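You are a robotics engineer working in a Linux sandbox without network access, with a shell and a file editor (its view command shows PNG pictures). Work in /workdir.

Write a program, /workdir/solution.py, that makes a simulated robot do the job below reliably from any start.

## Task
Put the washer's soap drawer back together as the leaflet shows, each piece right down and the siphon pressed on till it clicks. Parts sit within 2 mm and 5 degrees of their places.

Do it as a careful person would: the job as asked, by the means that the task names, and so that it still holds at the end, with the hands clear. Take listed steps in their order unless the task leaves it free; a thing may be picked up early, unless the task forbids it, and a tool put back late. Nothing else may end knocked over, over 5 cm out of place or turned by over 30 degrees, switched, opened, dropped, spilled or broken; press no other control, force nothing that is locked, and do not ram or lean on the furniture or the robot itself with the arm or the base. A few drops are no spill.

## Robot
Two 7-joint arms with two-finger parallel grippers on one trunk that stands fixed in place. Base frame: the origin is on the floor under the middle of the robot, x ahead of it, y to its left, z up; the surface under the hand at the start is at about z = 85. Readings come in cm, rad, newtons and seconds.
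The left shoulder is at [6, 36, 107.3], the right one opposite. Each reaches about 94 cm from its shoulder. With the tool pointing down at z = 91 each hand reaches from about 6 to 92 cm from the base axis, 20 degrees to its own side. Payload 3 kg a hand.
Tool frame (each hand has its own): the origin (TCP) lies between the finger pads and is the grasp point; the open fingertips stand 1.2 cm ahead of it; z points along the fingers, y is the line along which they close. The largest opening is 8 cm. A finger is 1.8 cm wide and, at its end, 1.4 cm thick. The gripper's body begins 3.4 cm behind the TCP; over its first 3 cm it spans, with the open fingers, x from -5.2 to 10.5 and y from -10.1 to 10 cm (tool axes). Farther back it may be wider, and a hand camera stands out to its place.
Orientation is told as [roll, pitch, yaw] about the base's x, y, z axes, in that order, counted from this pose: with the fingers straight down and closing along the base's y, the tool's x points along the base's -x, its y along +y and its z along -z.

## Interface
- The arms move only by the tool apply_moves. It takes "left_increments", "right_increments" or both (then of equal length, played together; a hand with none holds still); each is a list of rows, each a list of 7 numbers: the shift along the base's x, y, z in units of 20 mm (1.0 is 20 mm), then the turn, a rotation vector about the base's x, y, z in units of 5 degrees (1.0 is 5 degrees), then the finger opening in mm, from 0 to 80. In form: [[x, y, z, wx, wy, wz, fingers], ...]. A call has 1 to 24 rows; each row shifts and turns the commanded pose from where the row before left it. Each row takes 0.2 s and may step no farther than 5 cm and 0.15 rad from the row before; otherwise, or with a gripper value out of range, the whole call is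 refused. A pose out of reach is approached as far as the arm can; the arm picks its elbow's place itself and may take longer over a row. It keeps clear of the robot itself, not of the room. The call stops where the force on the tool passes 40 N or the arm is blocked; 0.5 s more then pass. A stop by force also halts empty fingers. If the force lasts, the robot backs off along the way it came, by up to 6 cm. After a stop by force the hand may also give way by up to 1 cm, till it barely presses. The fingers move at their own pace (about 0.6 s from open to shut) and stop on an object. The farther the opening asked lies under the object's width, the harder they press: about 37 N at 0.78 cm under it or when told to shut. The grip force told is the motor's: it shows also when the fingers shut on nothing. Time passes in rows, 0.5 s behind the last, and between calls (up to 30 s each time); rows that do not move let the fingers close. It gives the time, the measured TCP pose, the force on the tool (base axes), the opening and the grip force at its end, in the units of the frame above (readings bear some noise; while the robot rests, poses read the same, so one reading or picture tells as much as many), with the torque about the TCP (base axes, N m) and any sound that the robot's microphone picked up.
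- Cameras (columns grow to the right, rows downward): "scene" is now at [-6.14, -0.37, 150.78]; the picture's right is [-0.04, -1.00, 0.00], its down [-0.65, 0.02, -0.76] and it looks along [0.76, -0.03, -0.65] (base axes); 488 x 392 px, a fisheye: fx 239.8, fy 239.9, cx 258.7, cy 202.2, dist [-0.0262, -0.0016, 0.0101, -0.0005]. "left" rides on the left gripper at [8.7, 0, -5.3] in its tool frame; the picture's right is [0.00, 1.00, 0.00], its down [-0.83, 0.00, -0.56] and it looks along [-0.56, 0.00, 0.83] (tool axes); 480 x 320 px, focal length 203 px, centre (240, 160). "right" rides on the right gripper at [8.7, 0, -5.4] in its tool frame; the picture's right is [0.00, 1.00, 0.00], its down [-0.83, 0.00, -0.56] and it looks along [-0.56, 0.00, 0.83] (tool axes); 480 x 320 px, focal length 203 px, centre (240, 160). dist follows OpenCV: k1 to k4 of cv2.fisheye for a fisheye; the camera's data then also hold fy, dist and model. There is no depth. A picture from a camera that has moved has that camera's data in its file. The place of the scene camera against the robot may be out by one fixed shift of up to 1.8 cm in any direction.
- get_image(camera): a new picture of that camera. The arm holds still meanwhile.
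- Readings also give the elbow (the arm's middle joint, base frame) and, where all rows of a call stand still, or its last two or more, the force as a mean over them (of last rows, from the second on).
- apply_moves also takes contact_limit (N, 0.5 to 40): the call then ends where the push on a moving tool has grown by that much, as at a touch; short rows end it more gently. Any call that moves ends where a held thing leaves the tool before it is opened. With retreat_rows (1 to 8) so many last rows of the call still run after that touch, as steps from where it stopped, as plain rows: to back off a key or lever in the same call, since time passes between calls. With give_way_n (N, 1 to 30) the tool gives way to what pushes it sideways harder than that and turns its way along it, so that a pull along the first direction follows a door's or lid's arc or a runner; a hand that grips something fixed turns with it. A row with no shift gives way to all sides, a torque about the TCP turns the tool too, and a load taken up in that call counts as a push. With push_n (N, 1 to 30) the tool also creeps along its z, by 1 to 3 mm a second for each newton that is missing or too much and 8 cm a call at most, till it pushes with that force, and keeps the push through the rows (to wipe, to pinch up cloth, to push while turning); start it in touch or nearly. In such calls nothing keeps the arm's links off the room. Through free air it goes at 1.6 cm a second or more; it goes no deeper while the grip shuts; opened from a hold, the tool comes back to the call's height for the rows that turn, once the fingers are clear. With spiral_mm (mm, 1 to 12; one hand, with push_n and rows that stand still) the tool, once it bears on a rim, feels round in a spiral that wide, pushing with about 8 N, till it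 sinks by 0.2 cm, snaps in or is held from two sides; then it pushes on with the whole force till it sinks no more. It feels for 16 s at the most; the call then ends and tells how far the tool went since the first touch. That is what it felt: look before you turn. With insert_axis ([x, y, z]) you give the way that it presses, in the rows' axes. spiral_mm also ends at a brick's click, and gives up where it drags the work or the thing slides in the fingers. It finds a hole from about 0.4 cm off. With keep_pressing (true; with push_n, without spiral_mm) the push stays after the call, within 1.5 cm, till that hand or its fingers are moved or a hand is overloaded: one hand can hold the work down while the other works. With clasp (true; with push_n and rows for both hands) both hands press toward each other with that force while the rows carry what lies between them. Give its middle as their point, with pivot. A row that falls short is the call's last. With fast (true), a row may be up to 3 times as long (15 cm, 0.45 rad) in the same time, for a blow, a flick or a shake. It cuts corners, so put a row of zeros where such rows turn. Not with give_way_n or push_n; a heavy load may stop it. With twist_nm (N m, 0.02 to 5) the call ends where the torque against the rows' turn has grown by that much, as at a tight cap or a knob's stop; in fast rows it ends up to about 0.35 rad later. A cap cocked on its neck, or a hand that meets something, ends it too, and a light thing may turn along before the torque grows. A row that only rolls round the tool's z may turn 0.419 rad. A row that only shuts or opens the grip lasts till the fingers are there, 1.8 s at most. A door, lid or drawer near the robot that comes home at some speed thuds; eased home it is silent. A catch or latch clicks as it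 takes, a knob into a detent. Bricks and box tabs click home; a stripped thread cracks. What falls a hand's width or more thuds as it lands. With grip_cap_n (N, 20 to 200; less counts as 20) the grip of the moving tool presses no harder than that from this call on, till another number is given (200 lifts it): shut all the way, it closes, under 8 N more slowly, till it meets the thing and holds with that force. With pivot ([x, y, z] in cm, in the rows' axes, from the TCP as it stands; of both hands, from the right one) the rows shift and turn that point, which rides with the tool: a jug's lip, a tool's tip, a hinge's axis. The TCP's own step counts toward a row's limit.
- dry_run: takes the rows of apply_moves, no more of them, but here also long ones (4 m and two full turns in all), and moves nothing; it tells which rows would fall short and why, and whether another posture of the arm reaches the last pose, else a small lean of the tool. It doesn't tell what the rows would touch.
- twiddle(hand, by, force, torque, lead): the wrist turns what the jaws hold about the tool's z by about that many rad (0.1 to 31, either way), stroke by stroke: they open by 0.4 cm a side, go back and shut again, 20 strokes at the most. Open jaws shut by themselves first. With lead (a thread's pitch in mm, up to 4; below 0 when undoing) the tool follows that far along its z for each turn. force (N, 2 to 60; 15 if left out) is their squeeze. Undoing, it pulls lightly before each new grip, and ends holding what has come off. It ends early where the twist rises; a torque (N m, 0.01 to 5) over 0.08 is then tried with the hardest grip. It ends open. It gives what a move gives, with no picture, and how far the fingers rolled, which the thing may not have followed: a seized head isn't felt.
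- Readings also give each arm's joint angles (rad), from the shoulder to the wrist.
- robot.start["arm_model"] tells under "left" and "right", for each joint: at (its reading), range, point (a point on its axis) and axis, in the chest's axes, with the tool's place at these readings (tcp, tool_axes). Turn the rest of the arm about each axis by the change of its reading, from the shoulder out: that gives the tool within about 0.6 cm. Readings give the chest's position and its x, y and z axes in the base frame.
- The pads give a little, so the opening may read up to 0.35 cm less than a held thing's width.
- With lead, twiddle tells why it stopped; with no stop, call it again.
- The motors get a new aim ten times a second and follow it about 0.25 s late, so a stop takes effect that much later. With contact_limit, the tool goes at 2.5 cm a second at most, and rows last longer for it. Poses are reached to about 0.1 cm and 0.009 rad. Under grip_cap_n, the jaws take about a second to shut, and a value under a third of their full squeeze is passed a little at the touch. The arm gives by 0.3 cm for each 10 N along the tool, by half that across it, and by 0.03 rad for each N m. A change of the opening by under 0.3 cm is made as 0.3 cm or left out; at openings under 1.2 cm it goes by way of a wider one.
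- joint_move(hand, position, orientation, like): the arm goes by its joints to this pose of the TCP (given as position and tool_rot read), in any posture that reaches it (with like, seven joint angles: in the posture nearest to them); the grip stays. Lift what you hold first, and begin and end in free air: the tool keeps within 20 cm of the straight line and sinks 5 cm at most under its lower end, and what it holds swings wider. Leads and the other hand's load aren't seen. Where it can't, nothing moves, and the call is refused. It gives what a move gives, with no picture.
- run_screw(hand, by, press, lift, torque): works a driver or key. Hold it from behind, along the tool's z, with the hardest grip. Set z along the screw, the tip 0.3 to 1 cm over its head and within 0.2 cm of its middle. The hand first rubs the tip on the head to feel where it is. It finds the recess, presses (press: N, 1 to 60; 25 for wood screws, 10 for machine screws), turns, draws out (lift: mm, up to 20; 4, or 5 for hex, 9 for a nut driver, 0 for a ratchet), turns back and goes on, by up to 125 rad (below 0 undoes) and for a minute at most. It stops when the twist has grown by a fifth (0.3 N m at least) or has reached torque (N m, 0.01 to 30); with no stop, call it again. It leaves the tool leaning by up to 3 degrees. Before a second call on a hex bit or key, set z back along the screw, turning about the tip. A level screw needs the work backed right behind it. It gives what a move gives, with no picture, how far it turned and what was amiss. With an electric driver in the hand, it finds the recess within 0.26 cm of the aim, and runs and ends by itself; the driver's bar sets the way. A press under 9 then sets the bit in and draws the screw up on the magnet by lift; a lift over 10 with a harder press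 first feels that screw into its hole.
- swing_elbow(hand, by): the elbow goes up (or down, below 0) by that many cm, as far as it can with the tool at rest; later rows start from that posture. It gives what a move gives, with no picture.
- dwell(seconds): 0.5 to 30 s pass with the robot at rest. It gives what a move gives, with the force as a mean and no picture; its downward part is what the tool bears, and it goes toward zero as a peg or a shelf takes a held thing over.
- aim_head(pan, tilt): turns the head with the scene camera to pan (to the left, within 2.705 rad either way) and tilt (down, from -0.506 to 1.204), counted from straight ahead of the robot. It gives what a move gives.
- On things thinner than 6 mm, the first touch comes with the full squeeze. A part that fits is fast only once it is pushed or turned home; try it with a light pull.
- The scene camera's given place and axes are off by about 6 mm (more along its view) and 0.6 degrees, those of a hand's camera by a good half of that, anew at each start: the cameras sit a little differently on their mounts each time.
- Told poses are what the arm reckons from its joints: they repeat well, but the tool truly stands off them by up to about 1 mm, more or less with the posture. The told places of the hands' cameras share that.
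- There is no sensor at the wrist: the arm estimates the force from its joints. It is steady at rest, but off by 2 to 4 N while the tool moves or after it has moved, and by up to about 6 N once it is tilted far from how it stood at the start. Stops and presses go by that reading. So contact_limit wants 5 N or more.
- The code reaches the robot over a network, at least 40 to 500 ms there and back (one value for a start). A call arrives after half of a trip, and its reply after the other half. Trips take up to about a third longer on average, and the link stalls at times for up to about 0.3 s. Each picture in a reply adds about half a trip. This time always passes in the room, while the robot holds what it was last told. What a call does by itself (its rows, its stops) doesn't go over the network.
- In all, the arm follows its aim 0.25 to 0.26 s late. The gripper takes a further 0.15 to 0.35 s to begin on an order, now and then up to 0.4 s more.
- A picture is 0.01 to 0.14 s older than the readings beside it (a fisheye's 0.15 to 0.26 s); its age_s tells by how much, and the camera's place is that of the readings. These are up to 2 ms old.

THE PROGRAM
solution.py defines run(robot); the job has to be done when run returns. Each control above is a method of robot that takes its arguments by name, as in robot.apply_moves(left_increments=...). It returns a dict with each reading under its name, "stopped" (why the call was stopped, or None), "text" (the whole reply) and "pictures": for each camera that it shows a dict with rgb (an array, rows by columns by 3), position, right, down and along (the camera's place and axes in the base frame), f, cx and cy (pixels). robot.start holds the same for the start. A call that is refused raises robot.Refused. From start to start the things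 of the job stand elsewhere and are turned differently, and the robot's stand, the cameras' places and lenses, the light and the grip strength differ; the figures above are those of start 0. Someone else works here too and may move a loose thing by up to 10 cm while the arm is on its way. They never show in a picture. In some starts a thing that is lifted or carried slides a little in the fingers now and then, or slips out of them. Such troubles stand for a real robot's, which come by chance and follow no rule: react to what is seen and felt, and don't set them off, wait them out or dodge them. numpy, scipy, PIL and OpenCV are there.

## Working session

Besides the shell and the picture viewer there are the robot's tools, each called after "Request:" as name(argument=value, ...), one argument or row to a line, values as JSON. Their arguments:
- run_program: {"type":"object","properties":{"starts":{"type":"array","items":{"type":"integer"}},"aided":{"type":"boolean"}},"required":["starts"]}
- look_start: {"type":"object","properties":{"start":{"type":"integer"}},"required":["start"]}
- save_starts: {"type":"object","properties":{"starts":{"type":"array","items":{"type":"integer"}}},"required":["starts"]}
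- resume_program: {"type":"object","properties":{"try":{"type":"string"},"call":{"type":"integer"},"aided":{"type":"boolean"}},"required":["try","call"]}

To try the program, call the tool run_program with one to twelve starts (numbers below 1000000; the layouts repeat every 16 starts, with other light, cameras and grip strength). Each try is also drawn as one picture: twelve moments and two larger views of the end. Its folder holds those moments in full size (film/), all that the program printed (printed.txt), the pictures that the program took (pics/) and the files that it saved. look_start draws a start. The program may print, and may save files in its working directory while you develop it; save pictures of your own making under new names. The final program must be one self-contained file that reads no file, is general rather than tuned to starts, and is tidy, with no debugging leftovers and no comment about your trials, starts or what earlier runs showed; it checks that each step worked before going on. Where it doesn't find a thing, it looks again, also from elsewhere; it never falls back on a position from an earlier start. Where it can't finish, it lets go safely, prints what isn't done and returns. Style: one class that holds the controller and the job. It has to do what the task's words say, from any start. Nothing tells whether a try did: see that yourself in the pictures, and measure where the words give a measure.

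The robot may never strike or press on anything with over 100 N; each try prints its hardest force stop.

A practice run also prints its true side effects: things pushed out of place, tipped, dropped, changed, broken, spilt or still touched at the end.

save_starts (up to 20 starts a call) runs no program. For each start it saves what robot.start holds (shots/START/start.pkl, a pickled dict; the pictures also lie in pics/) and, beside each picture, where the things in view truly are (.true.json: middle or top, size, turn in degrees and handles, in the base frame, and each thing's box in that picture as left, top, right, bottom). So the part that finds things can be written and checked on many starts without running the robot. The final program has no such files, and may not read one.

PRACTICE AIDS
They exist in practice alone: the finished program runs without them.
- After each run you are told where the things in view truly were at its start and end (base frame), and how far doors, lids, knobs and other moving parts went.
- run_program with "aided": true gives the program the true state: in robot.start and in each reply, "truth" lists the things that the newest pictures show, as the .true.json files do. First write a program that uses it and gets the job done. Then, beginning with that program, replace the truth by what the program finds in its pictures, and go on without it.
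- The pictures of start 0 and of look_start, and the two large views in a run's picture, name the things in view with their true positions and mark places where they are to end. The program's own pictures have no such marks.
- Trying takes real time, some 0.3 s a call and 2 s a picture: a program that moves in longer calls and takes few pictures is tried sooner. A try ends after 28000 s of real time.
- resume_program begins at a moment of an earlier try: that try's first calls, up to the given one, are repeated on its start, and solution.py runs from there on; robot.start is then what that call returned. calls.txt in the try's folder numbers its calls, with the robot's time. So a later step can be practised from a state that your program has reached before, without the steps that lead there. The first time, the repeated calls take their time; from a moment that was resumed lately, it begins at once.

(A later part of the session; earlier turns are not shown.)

```bash
cd /workdir; sed -n 330,610p src/d_job.py
```

```text
        self.places[name] = pose

    def pick(self, way):
        name, hand, grasp = way.name, way.hand, way.grasp
        self.failed.append((hand, id(grasp)))
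        self.park(OTHER[hand])
        self.set_fingers(hand, max(way.opening, LOOKING_GAP))
        self.go(hand, backed_off(self.places[name] @ grasp.pose, HOVER))
        self.check_scene(name, self.take_view(hand))
        goal = self.places[name] @ grasp.pose
        self.set_fingers(hand, way.opening)
        self.move(hand, backed_off(goal, HOVER - 1))
        if not self.feel(hand, backed_off(goal, 1.5), step=0.5):
            self.feel(hand, backed_off(goal, -0.3 * grasp.on_ground), step=0.3)
        if np.linalg.norm((self.tool(hand) - goal)[:3, 3]) < 0.5:
            self.held = self.shut_on(hand, name, grasp)
        if not self.held:
            self.set_fingers(hand, way.opening)
            self.move(hand, backed_off(self.aim[hand], HOVER))
            self.lose(name)
            raise RuntimeError(f"the fingers missed the {name}")
        self.failed.pop()
        self.move(hand, self.lifted(self.aim[hand], self.gap(hand), self.held), step=1.5)

    def slide(self, way):
        """Pushes or drags a piece a short way over the table. Where it ends has to be seen anew."""
        name, hand, touch, along = way.name, way.hand, way.touch, shift(*way.slide)
        over = shift(z=touch.rise) @ touch.pose
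        self.failed.append((name, *way.slide))
        self.park(OTHER[hand])
        self.set_fingers(hand, touch.width)
        self.go(hand, along @ shift(z=HOVER) @ touch.pose)
        if not any(self.feel(hand, pose, step=0.5) for pose in (along @ over, over, touch.pose)) or touch.pressed:
            guard = {"push_n": 8} if touch.pressed else {"contact_limit": 12}
            self.play(hand, self.between(hand, self.aim[hand], along @ self.aim[hand], 0.4), **guard)
        self.places[name] = along @ self.places[name]
        self.lose(name)
        self.move(hand, shift(z=touch.rise) @ self.aim[hand], step=1.0)
        self.move(hand, along @ over, step=1.5)

    def let_go(self, opening):
        """Opens the fingers round the piece and draws the hand off upward."""
        hand, self.held = self.held.hand, None
        self.set_fingers(hand, opening)
        self.move(hand, backed_off(self.aim[hand], 3.5), step=1.0)

    def lay_aside(self, endings=None):
        """Lays the held piece on the table; given its endings, so that it can be taken home from there."""
        name, hand, grasp = self.held.name, self.held.hand, self.held.grasp
        self.park(OTHER[hand])
        places = self.resting_places(hand, name, grasp)
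        for place, opening in chain((entry for entry in places if endings and self.route(name, entry[0], endings)),
                                    places):
            if self.travel(hand, shift(z=2.0) @ place @ grasp.pose):
                self.feel(hand, shift(z=-1.0) @ place @ grasp.pose, step=0.25, limit=6)
                self.let_go(opening)
                self.lose(name)
                return
        raise RuntimeError(f"there is no place to lay the {name} down")

    def measure_hold(self, views, with_shell):
        """Finds how the piece sits between the fingers, and where the shell is, in the same views."""
        name, grasp, tool = self.held.name, self.held.grasp, self.tool(self.held.hand)
        wobble = 0.008 if grasp.width < 2 else 0.04
        firm, loose = (0.15, 0.08, 0.15, wobble, 0.006, wobble), (0.5, 0.08, 0.5, wobble, 0.12, wobble)
        pose, agreement = self.best_fit(name, [tool @ inverse(grasp.pose)], views, firm, tool)
        slides = product((0, -0.6, 0.6), (0, 0.9), (0, -12, 12, -30, 30)) if agreement < SURE else [(0, 0, 0)]
        slid, better = self.best_fit(name, [tool @ shift(x, 0, z) @ turn(y=lean) @ inverse(grasp.pose)
                                            for x, z, lean in slides], views, loose, tool)
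        pose, agreement, play = (slid, better, loose) if better > agreement + 0.06 else (pose, agreement, firm)
        if agreement < FOUND:
            raise RuntimeError(f"the {name} is not to be made out between the fingers")
        self.places[name] = pose
        if with_shell:
            pose, = self.follow_shell(views, [self.guess(name, pose, play, tool)])
        self.places[name] = pose
        grasp.pose = inverse(pose) @ tool

    def watch(self, name, hand):
        """A picture of a piece at this hand, taken by the other hand from the side."""
        closing = self.tool(hand)[:3, 1]
        points = carry(self.places[name], MODELS[name].points[::5])
        self.set_fingers(OTHER[hand], WIDE_OPEN)
        view = self.look(OTHER[hand], points, (19, 23, 28, 34),
                         lambda direction, distance: 20 * (0.4 + abs(direction @ closing)) / distance, room=2.5)
        return view or self.take_view(OTHER[hand])

    def hand_over(self, second, meeting):
        name, giver = self.held.name, self.held.hand
        taker = OTHER[giver]
        opening = min(second.width + 1.8, WIDE_OPEN)
        self.failed.append((taker, id(second)))
        self.park(taker)
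        self.go(giver, meeting @ self.held.grasp.pose)
        self.set_fingers(taker, max(opening, LOOKING_GAP))
        self.go(taker, self.places[name] @ second.pose @ shift(z=-HOVER))
        self.measure_hold([self.take_view(taker), self.take_view(giver)], with_shell=False)
        goal = self.places[name] @ second.pose
        if clearance(hand_boxes(goal, opening), hand_boxes(self.tool(giver), self.gap(giver))) < 0.2:
            self.failed.pop()
            raise RuntimeError(f"the {name} has slid, and the hands would meet")
        self.set_fingers(taker, opening)
        self.move(taker, goal @ shift(z=1 - HOVER))
        taken = None if self.feel(taker, goal, step=0.5) else self.shut_on(taker, name, second)
        leaver, width = (giver, self.held.grasp.width) if taken else (taker, second.width)
        self.held = taken or self.held
        self.set_fingers(leaver, min(width + 1.6, WIDE_OPEN))
        self.move(leaver, self.aim[leaver] @ shift(z=-HOVER), step=1.5)
        if not taken:
            raise RuntimeError(f"the {taker} hand missed the {name}")
        self.failed.pop()
        self.park(giver)

    def press(self, hand):
        """Presses the held piece down, a little harder each time, till it clicks or bears the full push."""
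        for _ in range(12):
            self.clicked |= self.state[f"{hand}_force"][2] > FULL_PUSH
            if not self.clicked:
                self.feel(hand, shift(z=-0.2) @ self.aim[hand], step=0.1, limit=15)
        return self.clicked

    def lower(self, hand, home, slack):
        """Lowers the hand to its pose at the seat. Where the piece catches, it taps round about that
        place till the piece goes in. Returns whether it is down."""
        for nudge in NUDGES:
            goal = shift(*self.places["shell"][:3, :2] @ nudge) @ home
            self.move(hand, shift(z=(self.aim[hand] - home)[2, 3]) @ goal, step=1.0)
            if not self.feel(hand, shift(z=0.9) @ goal, step=0.3):
                self.feel(hand, shift(z=-0.6) @ goal, step=0.15, limit=10)
            if (self.tool(hand) - home)[2, 3] < slack:
                return True
            self.move(hand, shift(z=0.6) @ self.aim[hand], step=1.0)
        return False

    def insert(self, arrival, opening):
        """Lines the held piece up over its seat by both cameras, and brings it home."""
        name, hand, thing = self.held.name, self.held.hand, MODELS[self.held.name]

        def over_seat(height):
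            return self.seat(name) @ shift(z=height) @ arrival @ self.held.grasp.pose

        self.park(OTHER[hand])
        self.go(hand, over_seat(thing.entry + 2.0))
        for look in range(4):
            side = self.take_view(OTHER[hand]) if look else self.watch(name, hand)
            self.measure_hold([self.take_view(hand), side], with_shell=True)
            change = inverse(self.tool(hand)) @ over_seat(thing.entry + (0.8 if look else 2.0))
            self.move(hand, over_seat(thing.entry + 0.8), step=1.0)
            if np.linalg.norm(change[:3, 3]) < 0.3 and np.linalg.norm(rotation_vector(change)) < 0.04:
                break
        if name == "siphon":
            home = self.lower(hand, over_seat(0), slack=0.7) and self.press(hand) or self.clicked
        else:
            home = self.lower(hand, over_seat(0), slack=0.35)
        if not home:
            self.move(hand, over_seat(thing.entry + 2.0), step=1.0)
            raise RuntimeError(f"the {name} has not gone home")
        if arrival[2, 2] < 0.999:  # its lower edge is drawn up to the wall, so that the other one falls in
            self.move(hand, shift(*0.2 * unit(self.places[name][:2, 2]), 0.05) @ self.aim[hand], step=0.1)
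        self.places[name] = self.seat(name)
        self.let_go(opening)

    # ------------------------------------------------------------------------ the job

    def inspect(self, name):
        """Looks the drawer over, to see that this piece and the earlier ones sit in their places."""
        hand = min(SIDES, key=lambda hand: np.linalg.norm(self.tool(hand)[:3, 3] - self.middle("shell")))
        views = (self.look_round(hand, self.middle("shell"), 3, (22, 26))
                 or self.look_round(OTHER[hand], self.middle("shell"), 3, (22, 26, 32)))
        if not views:
            raise RuntimeError("there is no place to look at the drawer from")
        self.follow_shell(views)
        self.done.append(name)
        self.places.update({piece: self.seat(piece) for piece in self.done})
        for piece in [piece for piece in self.done if piece != "siphon"]:  # that one has told by its click
            seat = self.seat(piece)
            agreement = self.best_fit(piece, [seat], views, (0.1, 0.1, 0.1, 0.01, 0.01, 0.01), reaches=(4, 3, 2))[1]
            perches = [seat @ shift(z=0.3) @ turn(x, y) for x, y in ((0, 0), (4, 0), (-4, 0), (0, 7), (0, -7))]
            pose, better = self.best_fit(piece, perches, views, (0.3, 0.3, 0.3, 0.08, 0.08, 0.05), reaches=(6, 4, 3, 2))
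            if better > max(agreement + 0.12, FOUND) and self.mismatch(piece, pose, seat) > AMISS:
                self.places[piece] = pose
            elif self.missed(piece, views):
                self.lose(piece)
            else:
                continue
            self.done.remove(piece)
            raise RuntimeError(f"the {piece} does not sit in its place")
        self.reserve = 1.0

    def carry_on(self, name):
        """Does the next step with the piece in the hand."""
        hand, grasp = self.held.hand, self.held.grasp
        if self.held.name != name or self.held.mishaps >= MISHAPS_PER_HOLD:
            return self.lay_aside()
        cost, arrival, opening = self.seating(hand, name, grasp)
        if cost < np.inf:
            return self.insert(arrival, opening)
        endings = self.endings(name)
        cost, second, meeting = self.handing(hand, name, grasp, endings)
        return self.hand_over(second, meeting) if cost < np.inf else self.lay_aside(endings)

    def advance(self, name):
        """Does the next step on a piece's way home."""
        for hand in SIDES:
            if abs(self.state[f"{hand}_joint angles"][0]) > WOUND_SHOULDER:
                return self.untwist(hand)
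        if self.held:
            return self.carry_on(name)
        for piece in ORDER:
            if piece not in self.places:
                return self.search(piece)
        if self.clicked if name == "siphon" else self.mismatch(name, self.places[name], self.seat(name)) < AMISS:
            return self.inspect(name)
        endings = self.endings(name)
        way = self.route(name, self.places[name], endings)
        return self.pick(way) if way else self.make_room(name, endings)

    def make_room(self, name, endings):
        """Takes up a piece that is in the way, or else the piece itself, or else slides it."""
        blocking = [piece for piece in ORDER if piece not in (name, *self.done)
                    and self.route(name, self.places[name], endings, without=[piece])]
        for piece in blocking + [name]:
            if ways := self.takings(piece, self.places[piece]):
                return self.pick(ways[0])
        for piece in [name] + blocking:
            if way := self.sliding(piece):
                return self.slide(way)
        self.reserve /= 3
        self.lose(name)
        raise (RuntimeError if self.reserve > 0.1 else LookupError)(f"there is no way to take the {name}")

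    def attempt(self, step, *arguments):
        """Does a step; returns whether it went well, and tells the trouble if not."""
        try:
            step(*arguments)
            return True
        except (RuntimeError, self.robot.Refused) as trouble:
            print(f"Setback: {trouble}.")
            if self.held:
                self.held.mishaps += 1
            return False

    def assemble(self):
        steps = dict.fromkeys(ORDER, 0)
        while name := next((piece for piece in ORDER if piece not in self.done), None):
            steps[name] += 1
            if steps[name] > STEPS_PER_PIECE:
                raise LookupError(f"no way was found to fit the {name}")
            self.attempt(self.advance, name)

    def set_down(self):
        """Lowers the held piece till something bears it, and lets go."""
        hand = self.held.hand
        self.feel(hand, shift(z=TABLE_HEIGHT - self.aim[hand][2, 3]) @ self.aim[hand], limit=6)
        self.let_go(min(self.held.grasp.width + 1.2, WIDE_OPEN))

    def run(self):
        try:
            if not any(self.attempt(self.survey, np.array([23, 28]) + farther) for farther in (0, 4, -3)):
                raise LookupError("the drawer is not to be found")
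            self.assemble()
        except LookupError as trouble:
            print(f"Giving up: {trouble}.")
        for release in (self.lay_aside, self.set_down):
            if self.held:
                self.attempt(release)
        for hand in SIDES if self.places else ():
            self.attempt(self.park, hand)
        missing = [name for name in ORDER if name not in self.done]
        print(f"Not done: {', '.join(missing)}." if missing else "The drawer is back together.")


def run(robot):
    DrawerJob(robot).run()
```

```bash
cd /workdir; cat src/dev.py; cat ed.py; cat ev.sh dv.sh; cat rp.py; cat t_search.py; ls runs
```

```text
# ======== DEV ONLY ========
import pickle, time, traceback
NAMES = {"liquid gate": "gate", "drawer divider": "divider", "softener siphon": "siphon", "softener cover": "cover",
         "drawer front": "front", "soap drawer shell": "shell", "drawer kit board": "mat"}
CENTRE = {"gate": (0, 0, 3.3), "divider": (0, 0, 3.3), "siphon": (0, 0, 3.4), "cover": (0, 0, 1.25),
          "front": (0, -0.35, 3.5), "shell": (0, 0, 2.5), "mat": (0, 0, 0.15)}
np.set_printoptions(precision=2, suppress=True, linewidth=200)


class Recorder:
    def __init__(self, robot):
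        self.r, self.start, self.Refused = robot, robot.start, robot.Refused
        self.log, self.truth, self.n, self.snaps = [("start", {}, robot.start)], {}, 0, {}

    def __getattr__(self, name):
        def call(**k):
            o = getattr(self.r, name)(**k)
            self.n += 1
            self.log.append((name, k, o))
            for t in o.get("truth") or []:
                if t["name"] in NAMES:
                    self.truth[NAMES[t["name"]]] = dict(t, n=self.n)
            if name == "dry_run" and "short" in o["text"]:
                print("   dry:", o["text"][:160].replace("\n", " "))
            if name == "apply_moves":
                extra = [l for l in o["text"].split("\n") if l.split(":")[0].split("_")[0] not in
                         ("time", "left", "right", "chest position", "chest axes", "head pan, tilt") and "allow a turn" not in l and l.strip()]
                h = "left" if "left_increments" in k else "right"
                if extra or "contact_limit" in k:
                    print(f"   #{self.n} {h} {o[h + '_position']} F{o[h + '_force']} gap {o[h + '_finger_gap']}", " | ".join(extra)[:170])
            return o
        return call


class Dev(DrawerJob):
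    def versus(self, name, pose=None):
        pose = self.places.get(name) if pose is None else pose
        if pose is None:
            return f"{name}: unknown"
        c, t = carry(pose, CENTRE[name]), self.robot.truth.get(name)
        s = f"{name} {c} yaw {heading(-pose[:3, 1]):.1f} tilt {np.degrees(np.arccos(np.clip(pose[2, 2], -1, 1))):.1f}"
        if t:
            s += f" | err {c - t['centre']} yaw {t['yaw']} tilt {t['tilt']} age {self.robot.n - t['n']}"
        return s

    def take_view(self, camera):
        view = super().take_view(camera)
        view.n = self.robot.n
        state = {k: v for k, v in vars(self).items() if k not in ("robot", "state")}
        self.robot.snaps[view.n] = pickle.dumps((camera, state, dict(self.state, pictures=None), dict(self.robot.truth)))
        return view

    def best_fit(self, name, poses, views, *a, **k):
        pose, agreement = super().best_fit(name, poses, views, *a, **k)
        print(f"   #{self.robot.n} fit {len(poses)}x{len(views)} {agreement:.2f}", self.versus(name, pose) if pose is not None else name)
        return pose, agreement

    def calibrate(self, views):
        super().calibrate(views)
        print("  mounts", {h: np.r_[e[:3], np.degrees(e[3:])] for h, e in self.mount_error.items()}, self.gain)
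        for name in self.places:
            print("    ", self.versus(name), f"{self.agreement(name, self.places[name], views):.2f}")

    def measure_hold(self, views, with_shell):
        before = self.held.grasp.pose
        super().measure_hold(views, with_shell)
        d = inverse(self.held.grasp.pose) @ before
        print("   hold change", d[:3, 3], np.degrees(rotation_vector(d)), "|", self.versus(self.held.name))
        if with_shell:
            print("        ", self.versus("shell"), f"{self.agreement('shell', self.places['shell'], views):.2f}")

    def pick(self, way):
        print(f"#{self.robot.n} t={self.state['time']:.0f} PICK {way.name} {way.hand} cost {way.cost:.1f} open {way.opening:.1f} w {way.grasp.width}",
              self.posture(way.hand, self.places[way.name] @ way.grasp.pose), "in piece", way.grasp.pose[:3, 3], way.grasp.pose[:3, 2])
        super().pick(way)

    def hand_over(self, second, meeting):
        print(f"#{self.robot.n} t={self.state['time']:.0f} HANDOVER", self.posture(self.held.hand, meeting @ self.held.grasp.pose),
              self.posture(OTHER[self.held.hand], meeting @ second.pose))
        super().hand_over(second, meeting)

    def insert(self, seat, opening):
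        print(f"#{self.robot.n} t={self.state['time']:.0f} INSERT {self.held.name} {self.held.hand}", self.posture(self.held.hand, self.seat(self.held.name) @ seat @ self.held.grasp.pose), opening, f'tilt {np.degrees(np.arccos(min(seat[2,2],1))):.0f}')
        super().insert(seat, opening)

    def lower(self, hand, home, slack):
        n = self.robot.n
        r = super().lower(hand, home, slack)
        print(f"#{self.robot.n} LOWERED {r} calls {self.robot.n - n} off", (self.tool(hand) - home)[:3, 3])
        return r

    def lay_aside(self, *a, **k):
        print(f"#{self.robot.n} t={self.state['time']:.0f} ASIDE {self.held.name}")
        super().lay_aside(*a, **k)

    def slide(self, way):
        print(f"#{self.robot.n} t={self.state['time']:.0f} SLIDE {way.name} {way.hand} {way.slide} pressed {way.touch.pressed} open {way.touch.width}",
              self.posture(way.hand, way.touch.pose))
        super().slide(way)

    def untwist(self, hand):
        print(f"#{self.robot.n} t={self.state['time']:.0f} UNTWIST {hand}", np.degrees(self.state[f"{hand}_joint angles"]))
        super().untwist(hand)
        print("   now", np.degrees(self.state[f"{hand}_joint angles"]), self.state["text"][-200:].replace("\n", " "))

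    def move(self, hand, goal, step=3.0):
        poses = self.between(hand, self.aim[hand], goal, step, eased=True)
        length = np.linalg.norm((goal - self.aim[hand])[:3, 3])
        if not hasattr(self, "dice"):
            self.dice, self.drops = np.random.default_rng(int(abs(self.robot.start["head pan, tilt"][0]) * 1e4)), []
        if (self.load(hand) and self.drops.count(self.held.name) < 1 and len(self.drops) < 3
                and self.dice.random() < CHAOS * length / 40):
            self.drops.append(self.held.name)
            self.play(hand, poses[:self.dice.integers(1, len(poses) + 1)])
            print(f"#{self.robot.n} t={self.state['time']:.0f} CHAOS drop {self.held.name} at", carry(inverse(self.places["mat"]), self.middle(self.held.name)))
            self.set_fingers(hand, min(self.held.grasp.width + 1.2, 8))
            self.play(hand, [self.aim[hand]] * 3)
            self.set_fingers(hand, 0.0)
            self.play(hand, [self.aim[hand]] * 3)
        super().move(hand, goal, step)

    def search(self, name):
        print(f"#{self.robot.n} t={self.state['time']:.0f} SEARCH {name}")
        super().search(name)


def run(robot):
    import builtins
    rec = Recorder(robot)
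    t0 = time.process_time()
    out, told = open("dev.txt", "w"), []

    def both(*a, **k):
        builtins.print(*a, file=out, flush=True)
        line = " ".join(map(str, a))
        if not line.startswith(("#", " ")) and line not in told:
            told.append(line)
            builtins.print(f"[{rec.n}]", line[:110] if "Traceback" not in line else line)
    globals()["print"] = both
    try:
        Dev(rec).run()
    except Exception:
        print(traceback.format_exc())
    print("cpu", round(time.process_time() - t0), "calls", rec.n, "pictures", sum(l[0] == "get_image" for l in rec.log))
    if True:
        pickle.dump(rec.snaps, open("snaps.pkl", "wb"))
        slim = [(n, k, dict(o, pictures={c: dict(p, rgb=None) for c, p in (o.get("pictures") or {}).items()})) for n, k, o in rec.log]
        pickle.dump(slim, open("log.pkl", "wb"))
def sub(f,a,b,n=1):
    s=open(f).read()
    assert s.count(a)>=1,(f,a)
    assert n==0 or s.count(a)==n,(f,a,s.count(a))
    open(f,'w').write(s.replace(a,b))
def between(f,a,b,new):
    s=open(f).read(); i=s.index(a); j=s.index(b,i)
    open(f,'w').write(s[:i]+new+s[j:])
C='src/c_move.py'; D='src/d_job.py'; B='src/b_see.py'; A='src/a_geo.py'; V='src/dev.py'
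#!/bin/bash
# ev.sh RUN [starts...] : events only
r=$(printf "%03d" $1); shift
for d in ${@:-$(ls -d /workdir/runs/${r}_start* | sed 's/.*start//' | sort -n)}; do
  echo "== $d: $(grep -h 'PICK\|HANDOVER\|INSERT\|ASIDE\|SEARCH\|SLIDE\|UNTWIST\|CHAOS\|Setback\|Giving\|Not done\|together\|Error' /workdir/runs/${r}_start$d/dev.txt | sed -E -e 's/^#([0-9]+) t=[0-9]+ (PICK|INSERT|SLIDE) (...)[a-z]* (.).*/\1\2-\3-\4/' -e 's/^#([0-9]+) t=[0-9]+ CHAOS drop (...)[a-z]* at/\1DROP-\2/' -e 's/^#([0-9]+) t=[0-9]+ ([A-Z]+).*/\1\2/' -e 's/Setback: (the )?(.*)\./(\2)/' -e 's/PICK-/P/; s/INSERT-/I/; s/HANDOVER/HO/; s/The drawer is back together./DONE/; s/has slipped out of the fingers/slip/' | tr '\n' ' ' | sed 's/  */ /g' | cut -c1-${W:-700})"
done
#!/bin/bash
# dv.sh RUN START [from] [to]  : compact dev log
f=$(printf "/workdir/runs/%03d_start%d/dev.txt" $1 $2)
awk -v a=${3:-0} -v b=${4:-99999} '{ if (match($0,/#[0-9]+/)) n=substr($0,RSTART+1,RLENGTH-1)+0; if (n>=a && n<=b) print }' $f | sed -E -e 's/stopped in row ([0-9]*) \([a-z]* hand\): the force on the tool changed.*/TOUCH r\1/' -e 's/ age 0//' -e 's/ +/ /g; s/\[ /[/g; s/ \]/]/g' -e '/ fit |hold change|^ shell/s/\[[-0-9. ]*\] yaw/yaw/' -e 's/yaw /y/g; s/tilt /t/g; s/\| err/e/; s/hold change/hold/' | uniq | cut -c1-150
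"""offline access to a run: job,views = at(run, [call numbers]); job state is that of the LAST view"""
import pickle,cv2,numpy as np,glob,importlib
import clean as S
from clean import *
np.set_printoptions(precision=2,suppress=True,linewidth=200)
NAMES = {"liquid gate": "gate", "drawer divider": "divider", "softener siphon": "siphon", "softener cover": "cover","drawer front": "front", "soap drawer shell": "shell", "drawer kit board": "mat"}
CENTRE = {"gate": (0, 0, 3.3), "divider": (0, 0, 3.3), "siphon": (0, 0, 3.4), "cover": (0, 0, 1.25),"front": (0, -0.35, 3.5), "shell": (0, 0, 2.5), "mat": (0, 0, 0.15)}
_c={}
def rdir(run): return '/workdir/runs/%03d_start%d'%run
def data(run):
    d=rdir(run)
    if d not in _c: _c[d]=(pickle.load(open(d+'/log.pkl','rb')),pickle.load(open(d+'/snaps.pkl','rb')))
    return _c[d]
def pics(run): return [(n,pickle.loads(b)[0]) for n,b in data(run)[1].items()]
def picfile(run,n):
    fs=sorted(glob.glob(rdir(run)+'/pics/*.png'),key=lambda f:int(f.split('/')[-1].split('_')[0]))
    fs=[f for f in fs if not f.split('/')[-1].startswith('000')]
    return fs[list(data(run)[1]).index(n)]
class R:
    Refused=ValueError
    def get_image(s,camera): return {'pictures':{camera:s.p}}
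def at(run,ns,state_from=None):
    log,snaps=data(run); views=[]
    j=DrawerJob.__new__(DrawerJob); j.robot=R()
    last=pickle.loads(snaps[state_from or ns[-1]])
    for n in ns:
        cam,state,rd,truth=pickle.loads(snaps[n])
        vars(j).update(last[1]); j.state=rd
        j.robot.p=dict(log[n][2]['pictures'][cam],rgb=cv2.imread(picfile(run,n))[...,::-1])
        v=j.take_view(cam); v.n=n; v.truth=truth; views.append(v)
    j.truth=truth
    return j,views
def overlay(j,v,poses=None,sc=3,crop=None,reach=3,flip=True):
    im=cv2.resize(np.ascontiguousarray(v.picture['rgb'][...,::-1]),None,fx=sc,fy=sc,interpolation=cv2.INTER_CUBIC)
    allq=[]
    for name,pose in (poses if poses is not None else j.places).items():
        pts=j.outline(v,name,pose)[0]
        if not len(pts): continue
        q=j.project(v,pts)[0]; allq.append(q)
        t=j.trace(v,name,pose,reach)
        for p in t.pixels: cv2.circle(im,tuple(np.int32((p+.5)*sc*16-8)),24,(0,255,0),-1,cv2.LINE_AA,4)
        for p in q: cv2.circle(im,tuple(np.int32((p+.5)*sc*16-8)),20,(0,0,255),-1,cv2.LINE_AA,4)
    if crop and allq:
        q=np.vstack(allq); a=np.maximum((q.min(0)-crop)*sc,0).astype(int); b=((q.max(0)+crop)*sc).astype(int); im=im[a[1]:b[1],a[0]:b[0]]
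    if flip and v.camera!='scene': im=np.ascontiguousarray(im[::-1,::-1])
    cv2.putText(im,f'{v.n}{v.camera[0]}',(4,14),0,.5,(0,255,255),1)
    return im
def sheet(ims,cols=2,out='/workdir/v/a.png',maxw=1500):
    H=max(i.shape[0] for i in ims);W=max(i.shape[1] for i in ims)
    ims=[cv2.copyMakeBorder(i,0,H-i.shape[0],0,W-i.shape[1],0) for i in ims]
    while len(ims)%cols: ims.append(np.zeros_like(ims[0]))
    im=np.vstack([np.hstack(ims[i:i+cols]) for i in range(0,len(ims),cols)])
    if im.shape[1]>maxw: im=cv2.resize(im,None,fx=maxw/im.shape[1],fy=maxw/im.shape[1],interpolation=cv2.INTER_AREA)
    cv2.imwrite(out,im)
def err(j,name,pose,truth=None):
    t=(truth or j.truth).get(name); c=carry(pose,CENTRE[name])
    return f"{name} {c} yaw {heading(-pose[:3,1]):.1f} tilt {np.degrees(np.arccos(np.clip(pose[2,2],-1,1))):.1f}"+(f" err {c-t['centre']} ({t['yaw']},{t['tilt']})" if t else '')
"""search bench: real first looks of each SEARCH (real), or pieces painted into real views (syn N)"""
import glob,re,sys,time,copy
from rp import *
def sets(minrun=14):
    for d in sorted(glob.glob('runs/*_start*')):
        run=tuple(map(int,re.findall(r'\d+',d)))
        if run[0]<minrun or run in((14,8),) or not glob.glob(d+'/snaps.pkl'): continue
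        ps=[n for n,c in pics(run)]
        for k,m in enumerate(re.finditer(r'#(\d+) t=\d+ SEARCH (\w+)',open(d+'/dev.txt').read())):
            if run in((15,22),(15,10)) and k>4: break
            yield run,m[2],[n for n in ps if n>int(m[1])][:4]
def find(j,name,views,area):
    return j.spot(name,views,area,(20,20),[j.seat(name)]+j.tumbled(name,views,area))
def paint(j,v,name,pose,rng):
    H,W=v.picture['rgb'].shape[:2]; cam=j.camera_pose(v); p=v.picture; K=3
    q=j.project(v,carry(pose,MODELS[name].corners))[0]; a=np.maximum(q.min(0)-2,0).astype(int); b=np.minimum(q.max(0)+3,[W,H]).astype(int)
    if (b<=a).any(): return
    uu,vv=np.meshgrid(np.arange(a[0]*K,b[0]*K)/K+.5/K,np.arange(a[1]*K,b[1]*K)/K+.5/K)
    rays=np.column_stack([(uu.ravel()-p['cx'])/p['f'],(vv.ravel()-p['cy'])/p['f'],np.ones(uu.size)])@cam[:3,:3].T
    eye=cam[:3,3]; e=carry(inverse(pose),eye); r=rays@pose[:3,:3]; depth=np.full(len(r),np.inf); nz=np.zeros(len(r))
    for pl in MODELS[name].hulls:
        pace=r@pl[:,:3].T; at=-(pl[:,:3]@e+pl[:,3])/np.where(pace==0,1e-12,pace); ent=np.where(pace<0,at,0); en=ent.max(1)
        hit=(en<np.where(pace>=0,at,np.inf).min(1))&(en<depth); depth[hit]=en[hit]; nz[hit]=(pl[ent.argmax(1),:3]@pose[2,:3])[hit]
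    ok=np.isfinite(depth); pts=eye+rays[ok]*depth[ok,None]
    ok[ok]=~in_the_way(joined([v.hands,j.things([name]),placed(j.places['mat'],HOLDERS),placed(j.places['mat'],LEAFLET)]),eye,pts+.24*unit(pts-eye))
    base={'blue':(40,88,175),'grey':(76,86,95),'white':(140,155,157)}[MODELS[name].colour]
    col=np.outer(1+.35*nz,base)/j.gain[v.camera]*ok[:,None]
    sh=uu.shape; f=lambda x:cv2.GaussianBlur(cv2.resize(np.float32(x),(sh[1]//K,sh[0]//K),interpolation=cv2.INTER_AREA),(0,0),.6)
    al=f(ok.reshape(sh))[...,None]; im=p['rgb'].astype(float); im[a[1]:b[1],a[0]:b[0]]=im[a[1]:b[1],a[0]:b[0]]*(1-al)+f(col.reshape(*sh,3))+al*rng.normal(0,2,al.shape[:2]+(3,))
    v.picture=dict(p,rgb=np.uint8(np.clip(im,0,255))); j.classify(v)
def dropped(j,name,area,rng):
    solid=joined([j.ground(),j.things([name]),placed(j.places['mat'],HOLDERS)])
    while True:
        pose=twist([*area[:2]+rng.uniform(-6,6,2),100,*Rotation.random(random_state=rng).as_rotvec()])@shift(*-MODELS[name].middle)
        while (c:=clearance(placed(pose,MODELS[name].boxes),solid))>.03: pose=shift(z=-c)@pose
        if clearance(placed(pose,MODELS[name].boxes),placed(j.places['mat'],LEAFLET))>0: return pose
if __name__=='__main__':
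    if sys.argv[1]=='real':
        for run,name,ns in sets(int(sys.argv[2])):
            j,views=at(run,ns)
            if name not in j.last_seen: continue
            t=time.time(); pose,ag=find(j,name,views,np.r_[j.last_seen[name][:2],87]); tr=views[-1].truth[name]
            e=np.linalg.norm(carry(pose,CENTRE[name])-tr['centre']) if ag else 99
            print(f"{run[1]}{name[:3]} {ag:.2f}/{e:.1f}",'BAD' if e>.6 or ag<.6 else '',end=' | ',flush=True)
    else:
        rng=np.random.default_rng(1); res={}
        pool=[((15,8),[n for n,c in pics((15,8))][k:k+3]) for k in (4,10)]+[((15,18),[n for n,c in pics((15,18))][k:k+3]) for k in (2,5,8,11)]+[((15,21),[n for n,c in pics((15,21))][k:k+3]) for k in (5,11)]
        for i in range(int(sys.argv[2])):
            name=sys.argv[3].split(',')[i%len(sys.argv[3].split(','))]; run,ns=pool[rng.integers(len(pool))]
            j,views=at(run,ns,state_from=[n for n,c in pics(run)][14])
            j.places['other']=j.places.pop(name); MODELS['other']=MODELS[name]
            a=views[0].told; area=a[:3,3]+a[:3,2]*(88-a[2,3])/a[2,2]
            true=dropped(j,name,area,rng)
            for v in views: paint(j,v,name,true,rng)
            t=time.time(); pose,ag=find(j,name,views,area); e=j.mismatch(name,pose,true) if ag else 99; ta=j.agreement(name,true,views)
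            res.setdefault(name,[]).append(e<.6)
            if e>.6: print(i,name,f'got {ag:.2f} e {e:.1f} true {ta:.2f} n {sum(len(j.outline(v,name,true)[0]) for v in views)}',carry(inverse(j.places['shell'])@true,MODELS[name].middle).round())
        print({k:f'{sum(v)}/{len(v)}' for k,v in res.items()},f'{time.time()-t:.1f}s each')
002_start11
003_start0
004_start0
005_start0
006_start11
007_start0
008_start0
009_start0
010_start0
011_start1
011_start12
011_start2
011_start3
011_start4
012_start1
012_start12
012_start13
012_start2
012_start3
012_start6
013_start6
014_start0
014_start10
014_start11
014_start13
014_start14
014_start15
014_start4
014_start5
014_start6
014_start7
014_start8
014_start9
015_start10
015_start17
015_start18
015_start19
015_start21
015_start22
015_start28
015_start8
```

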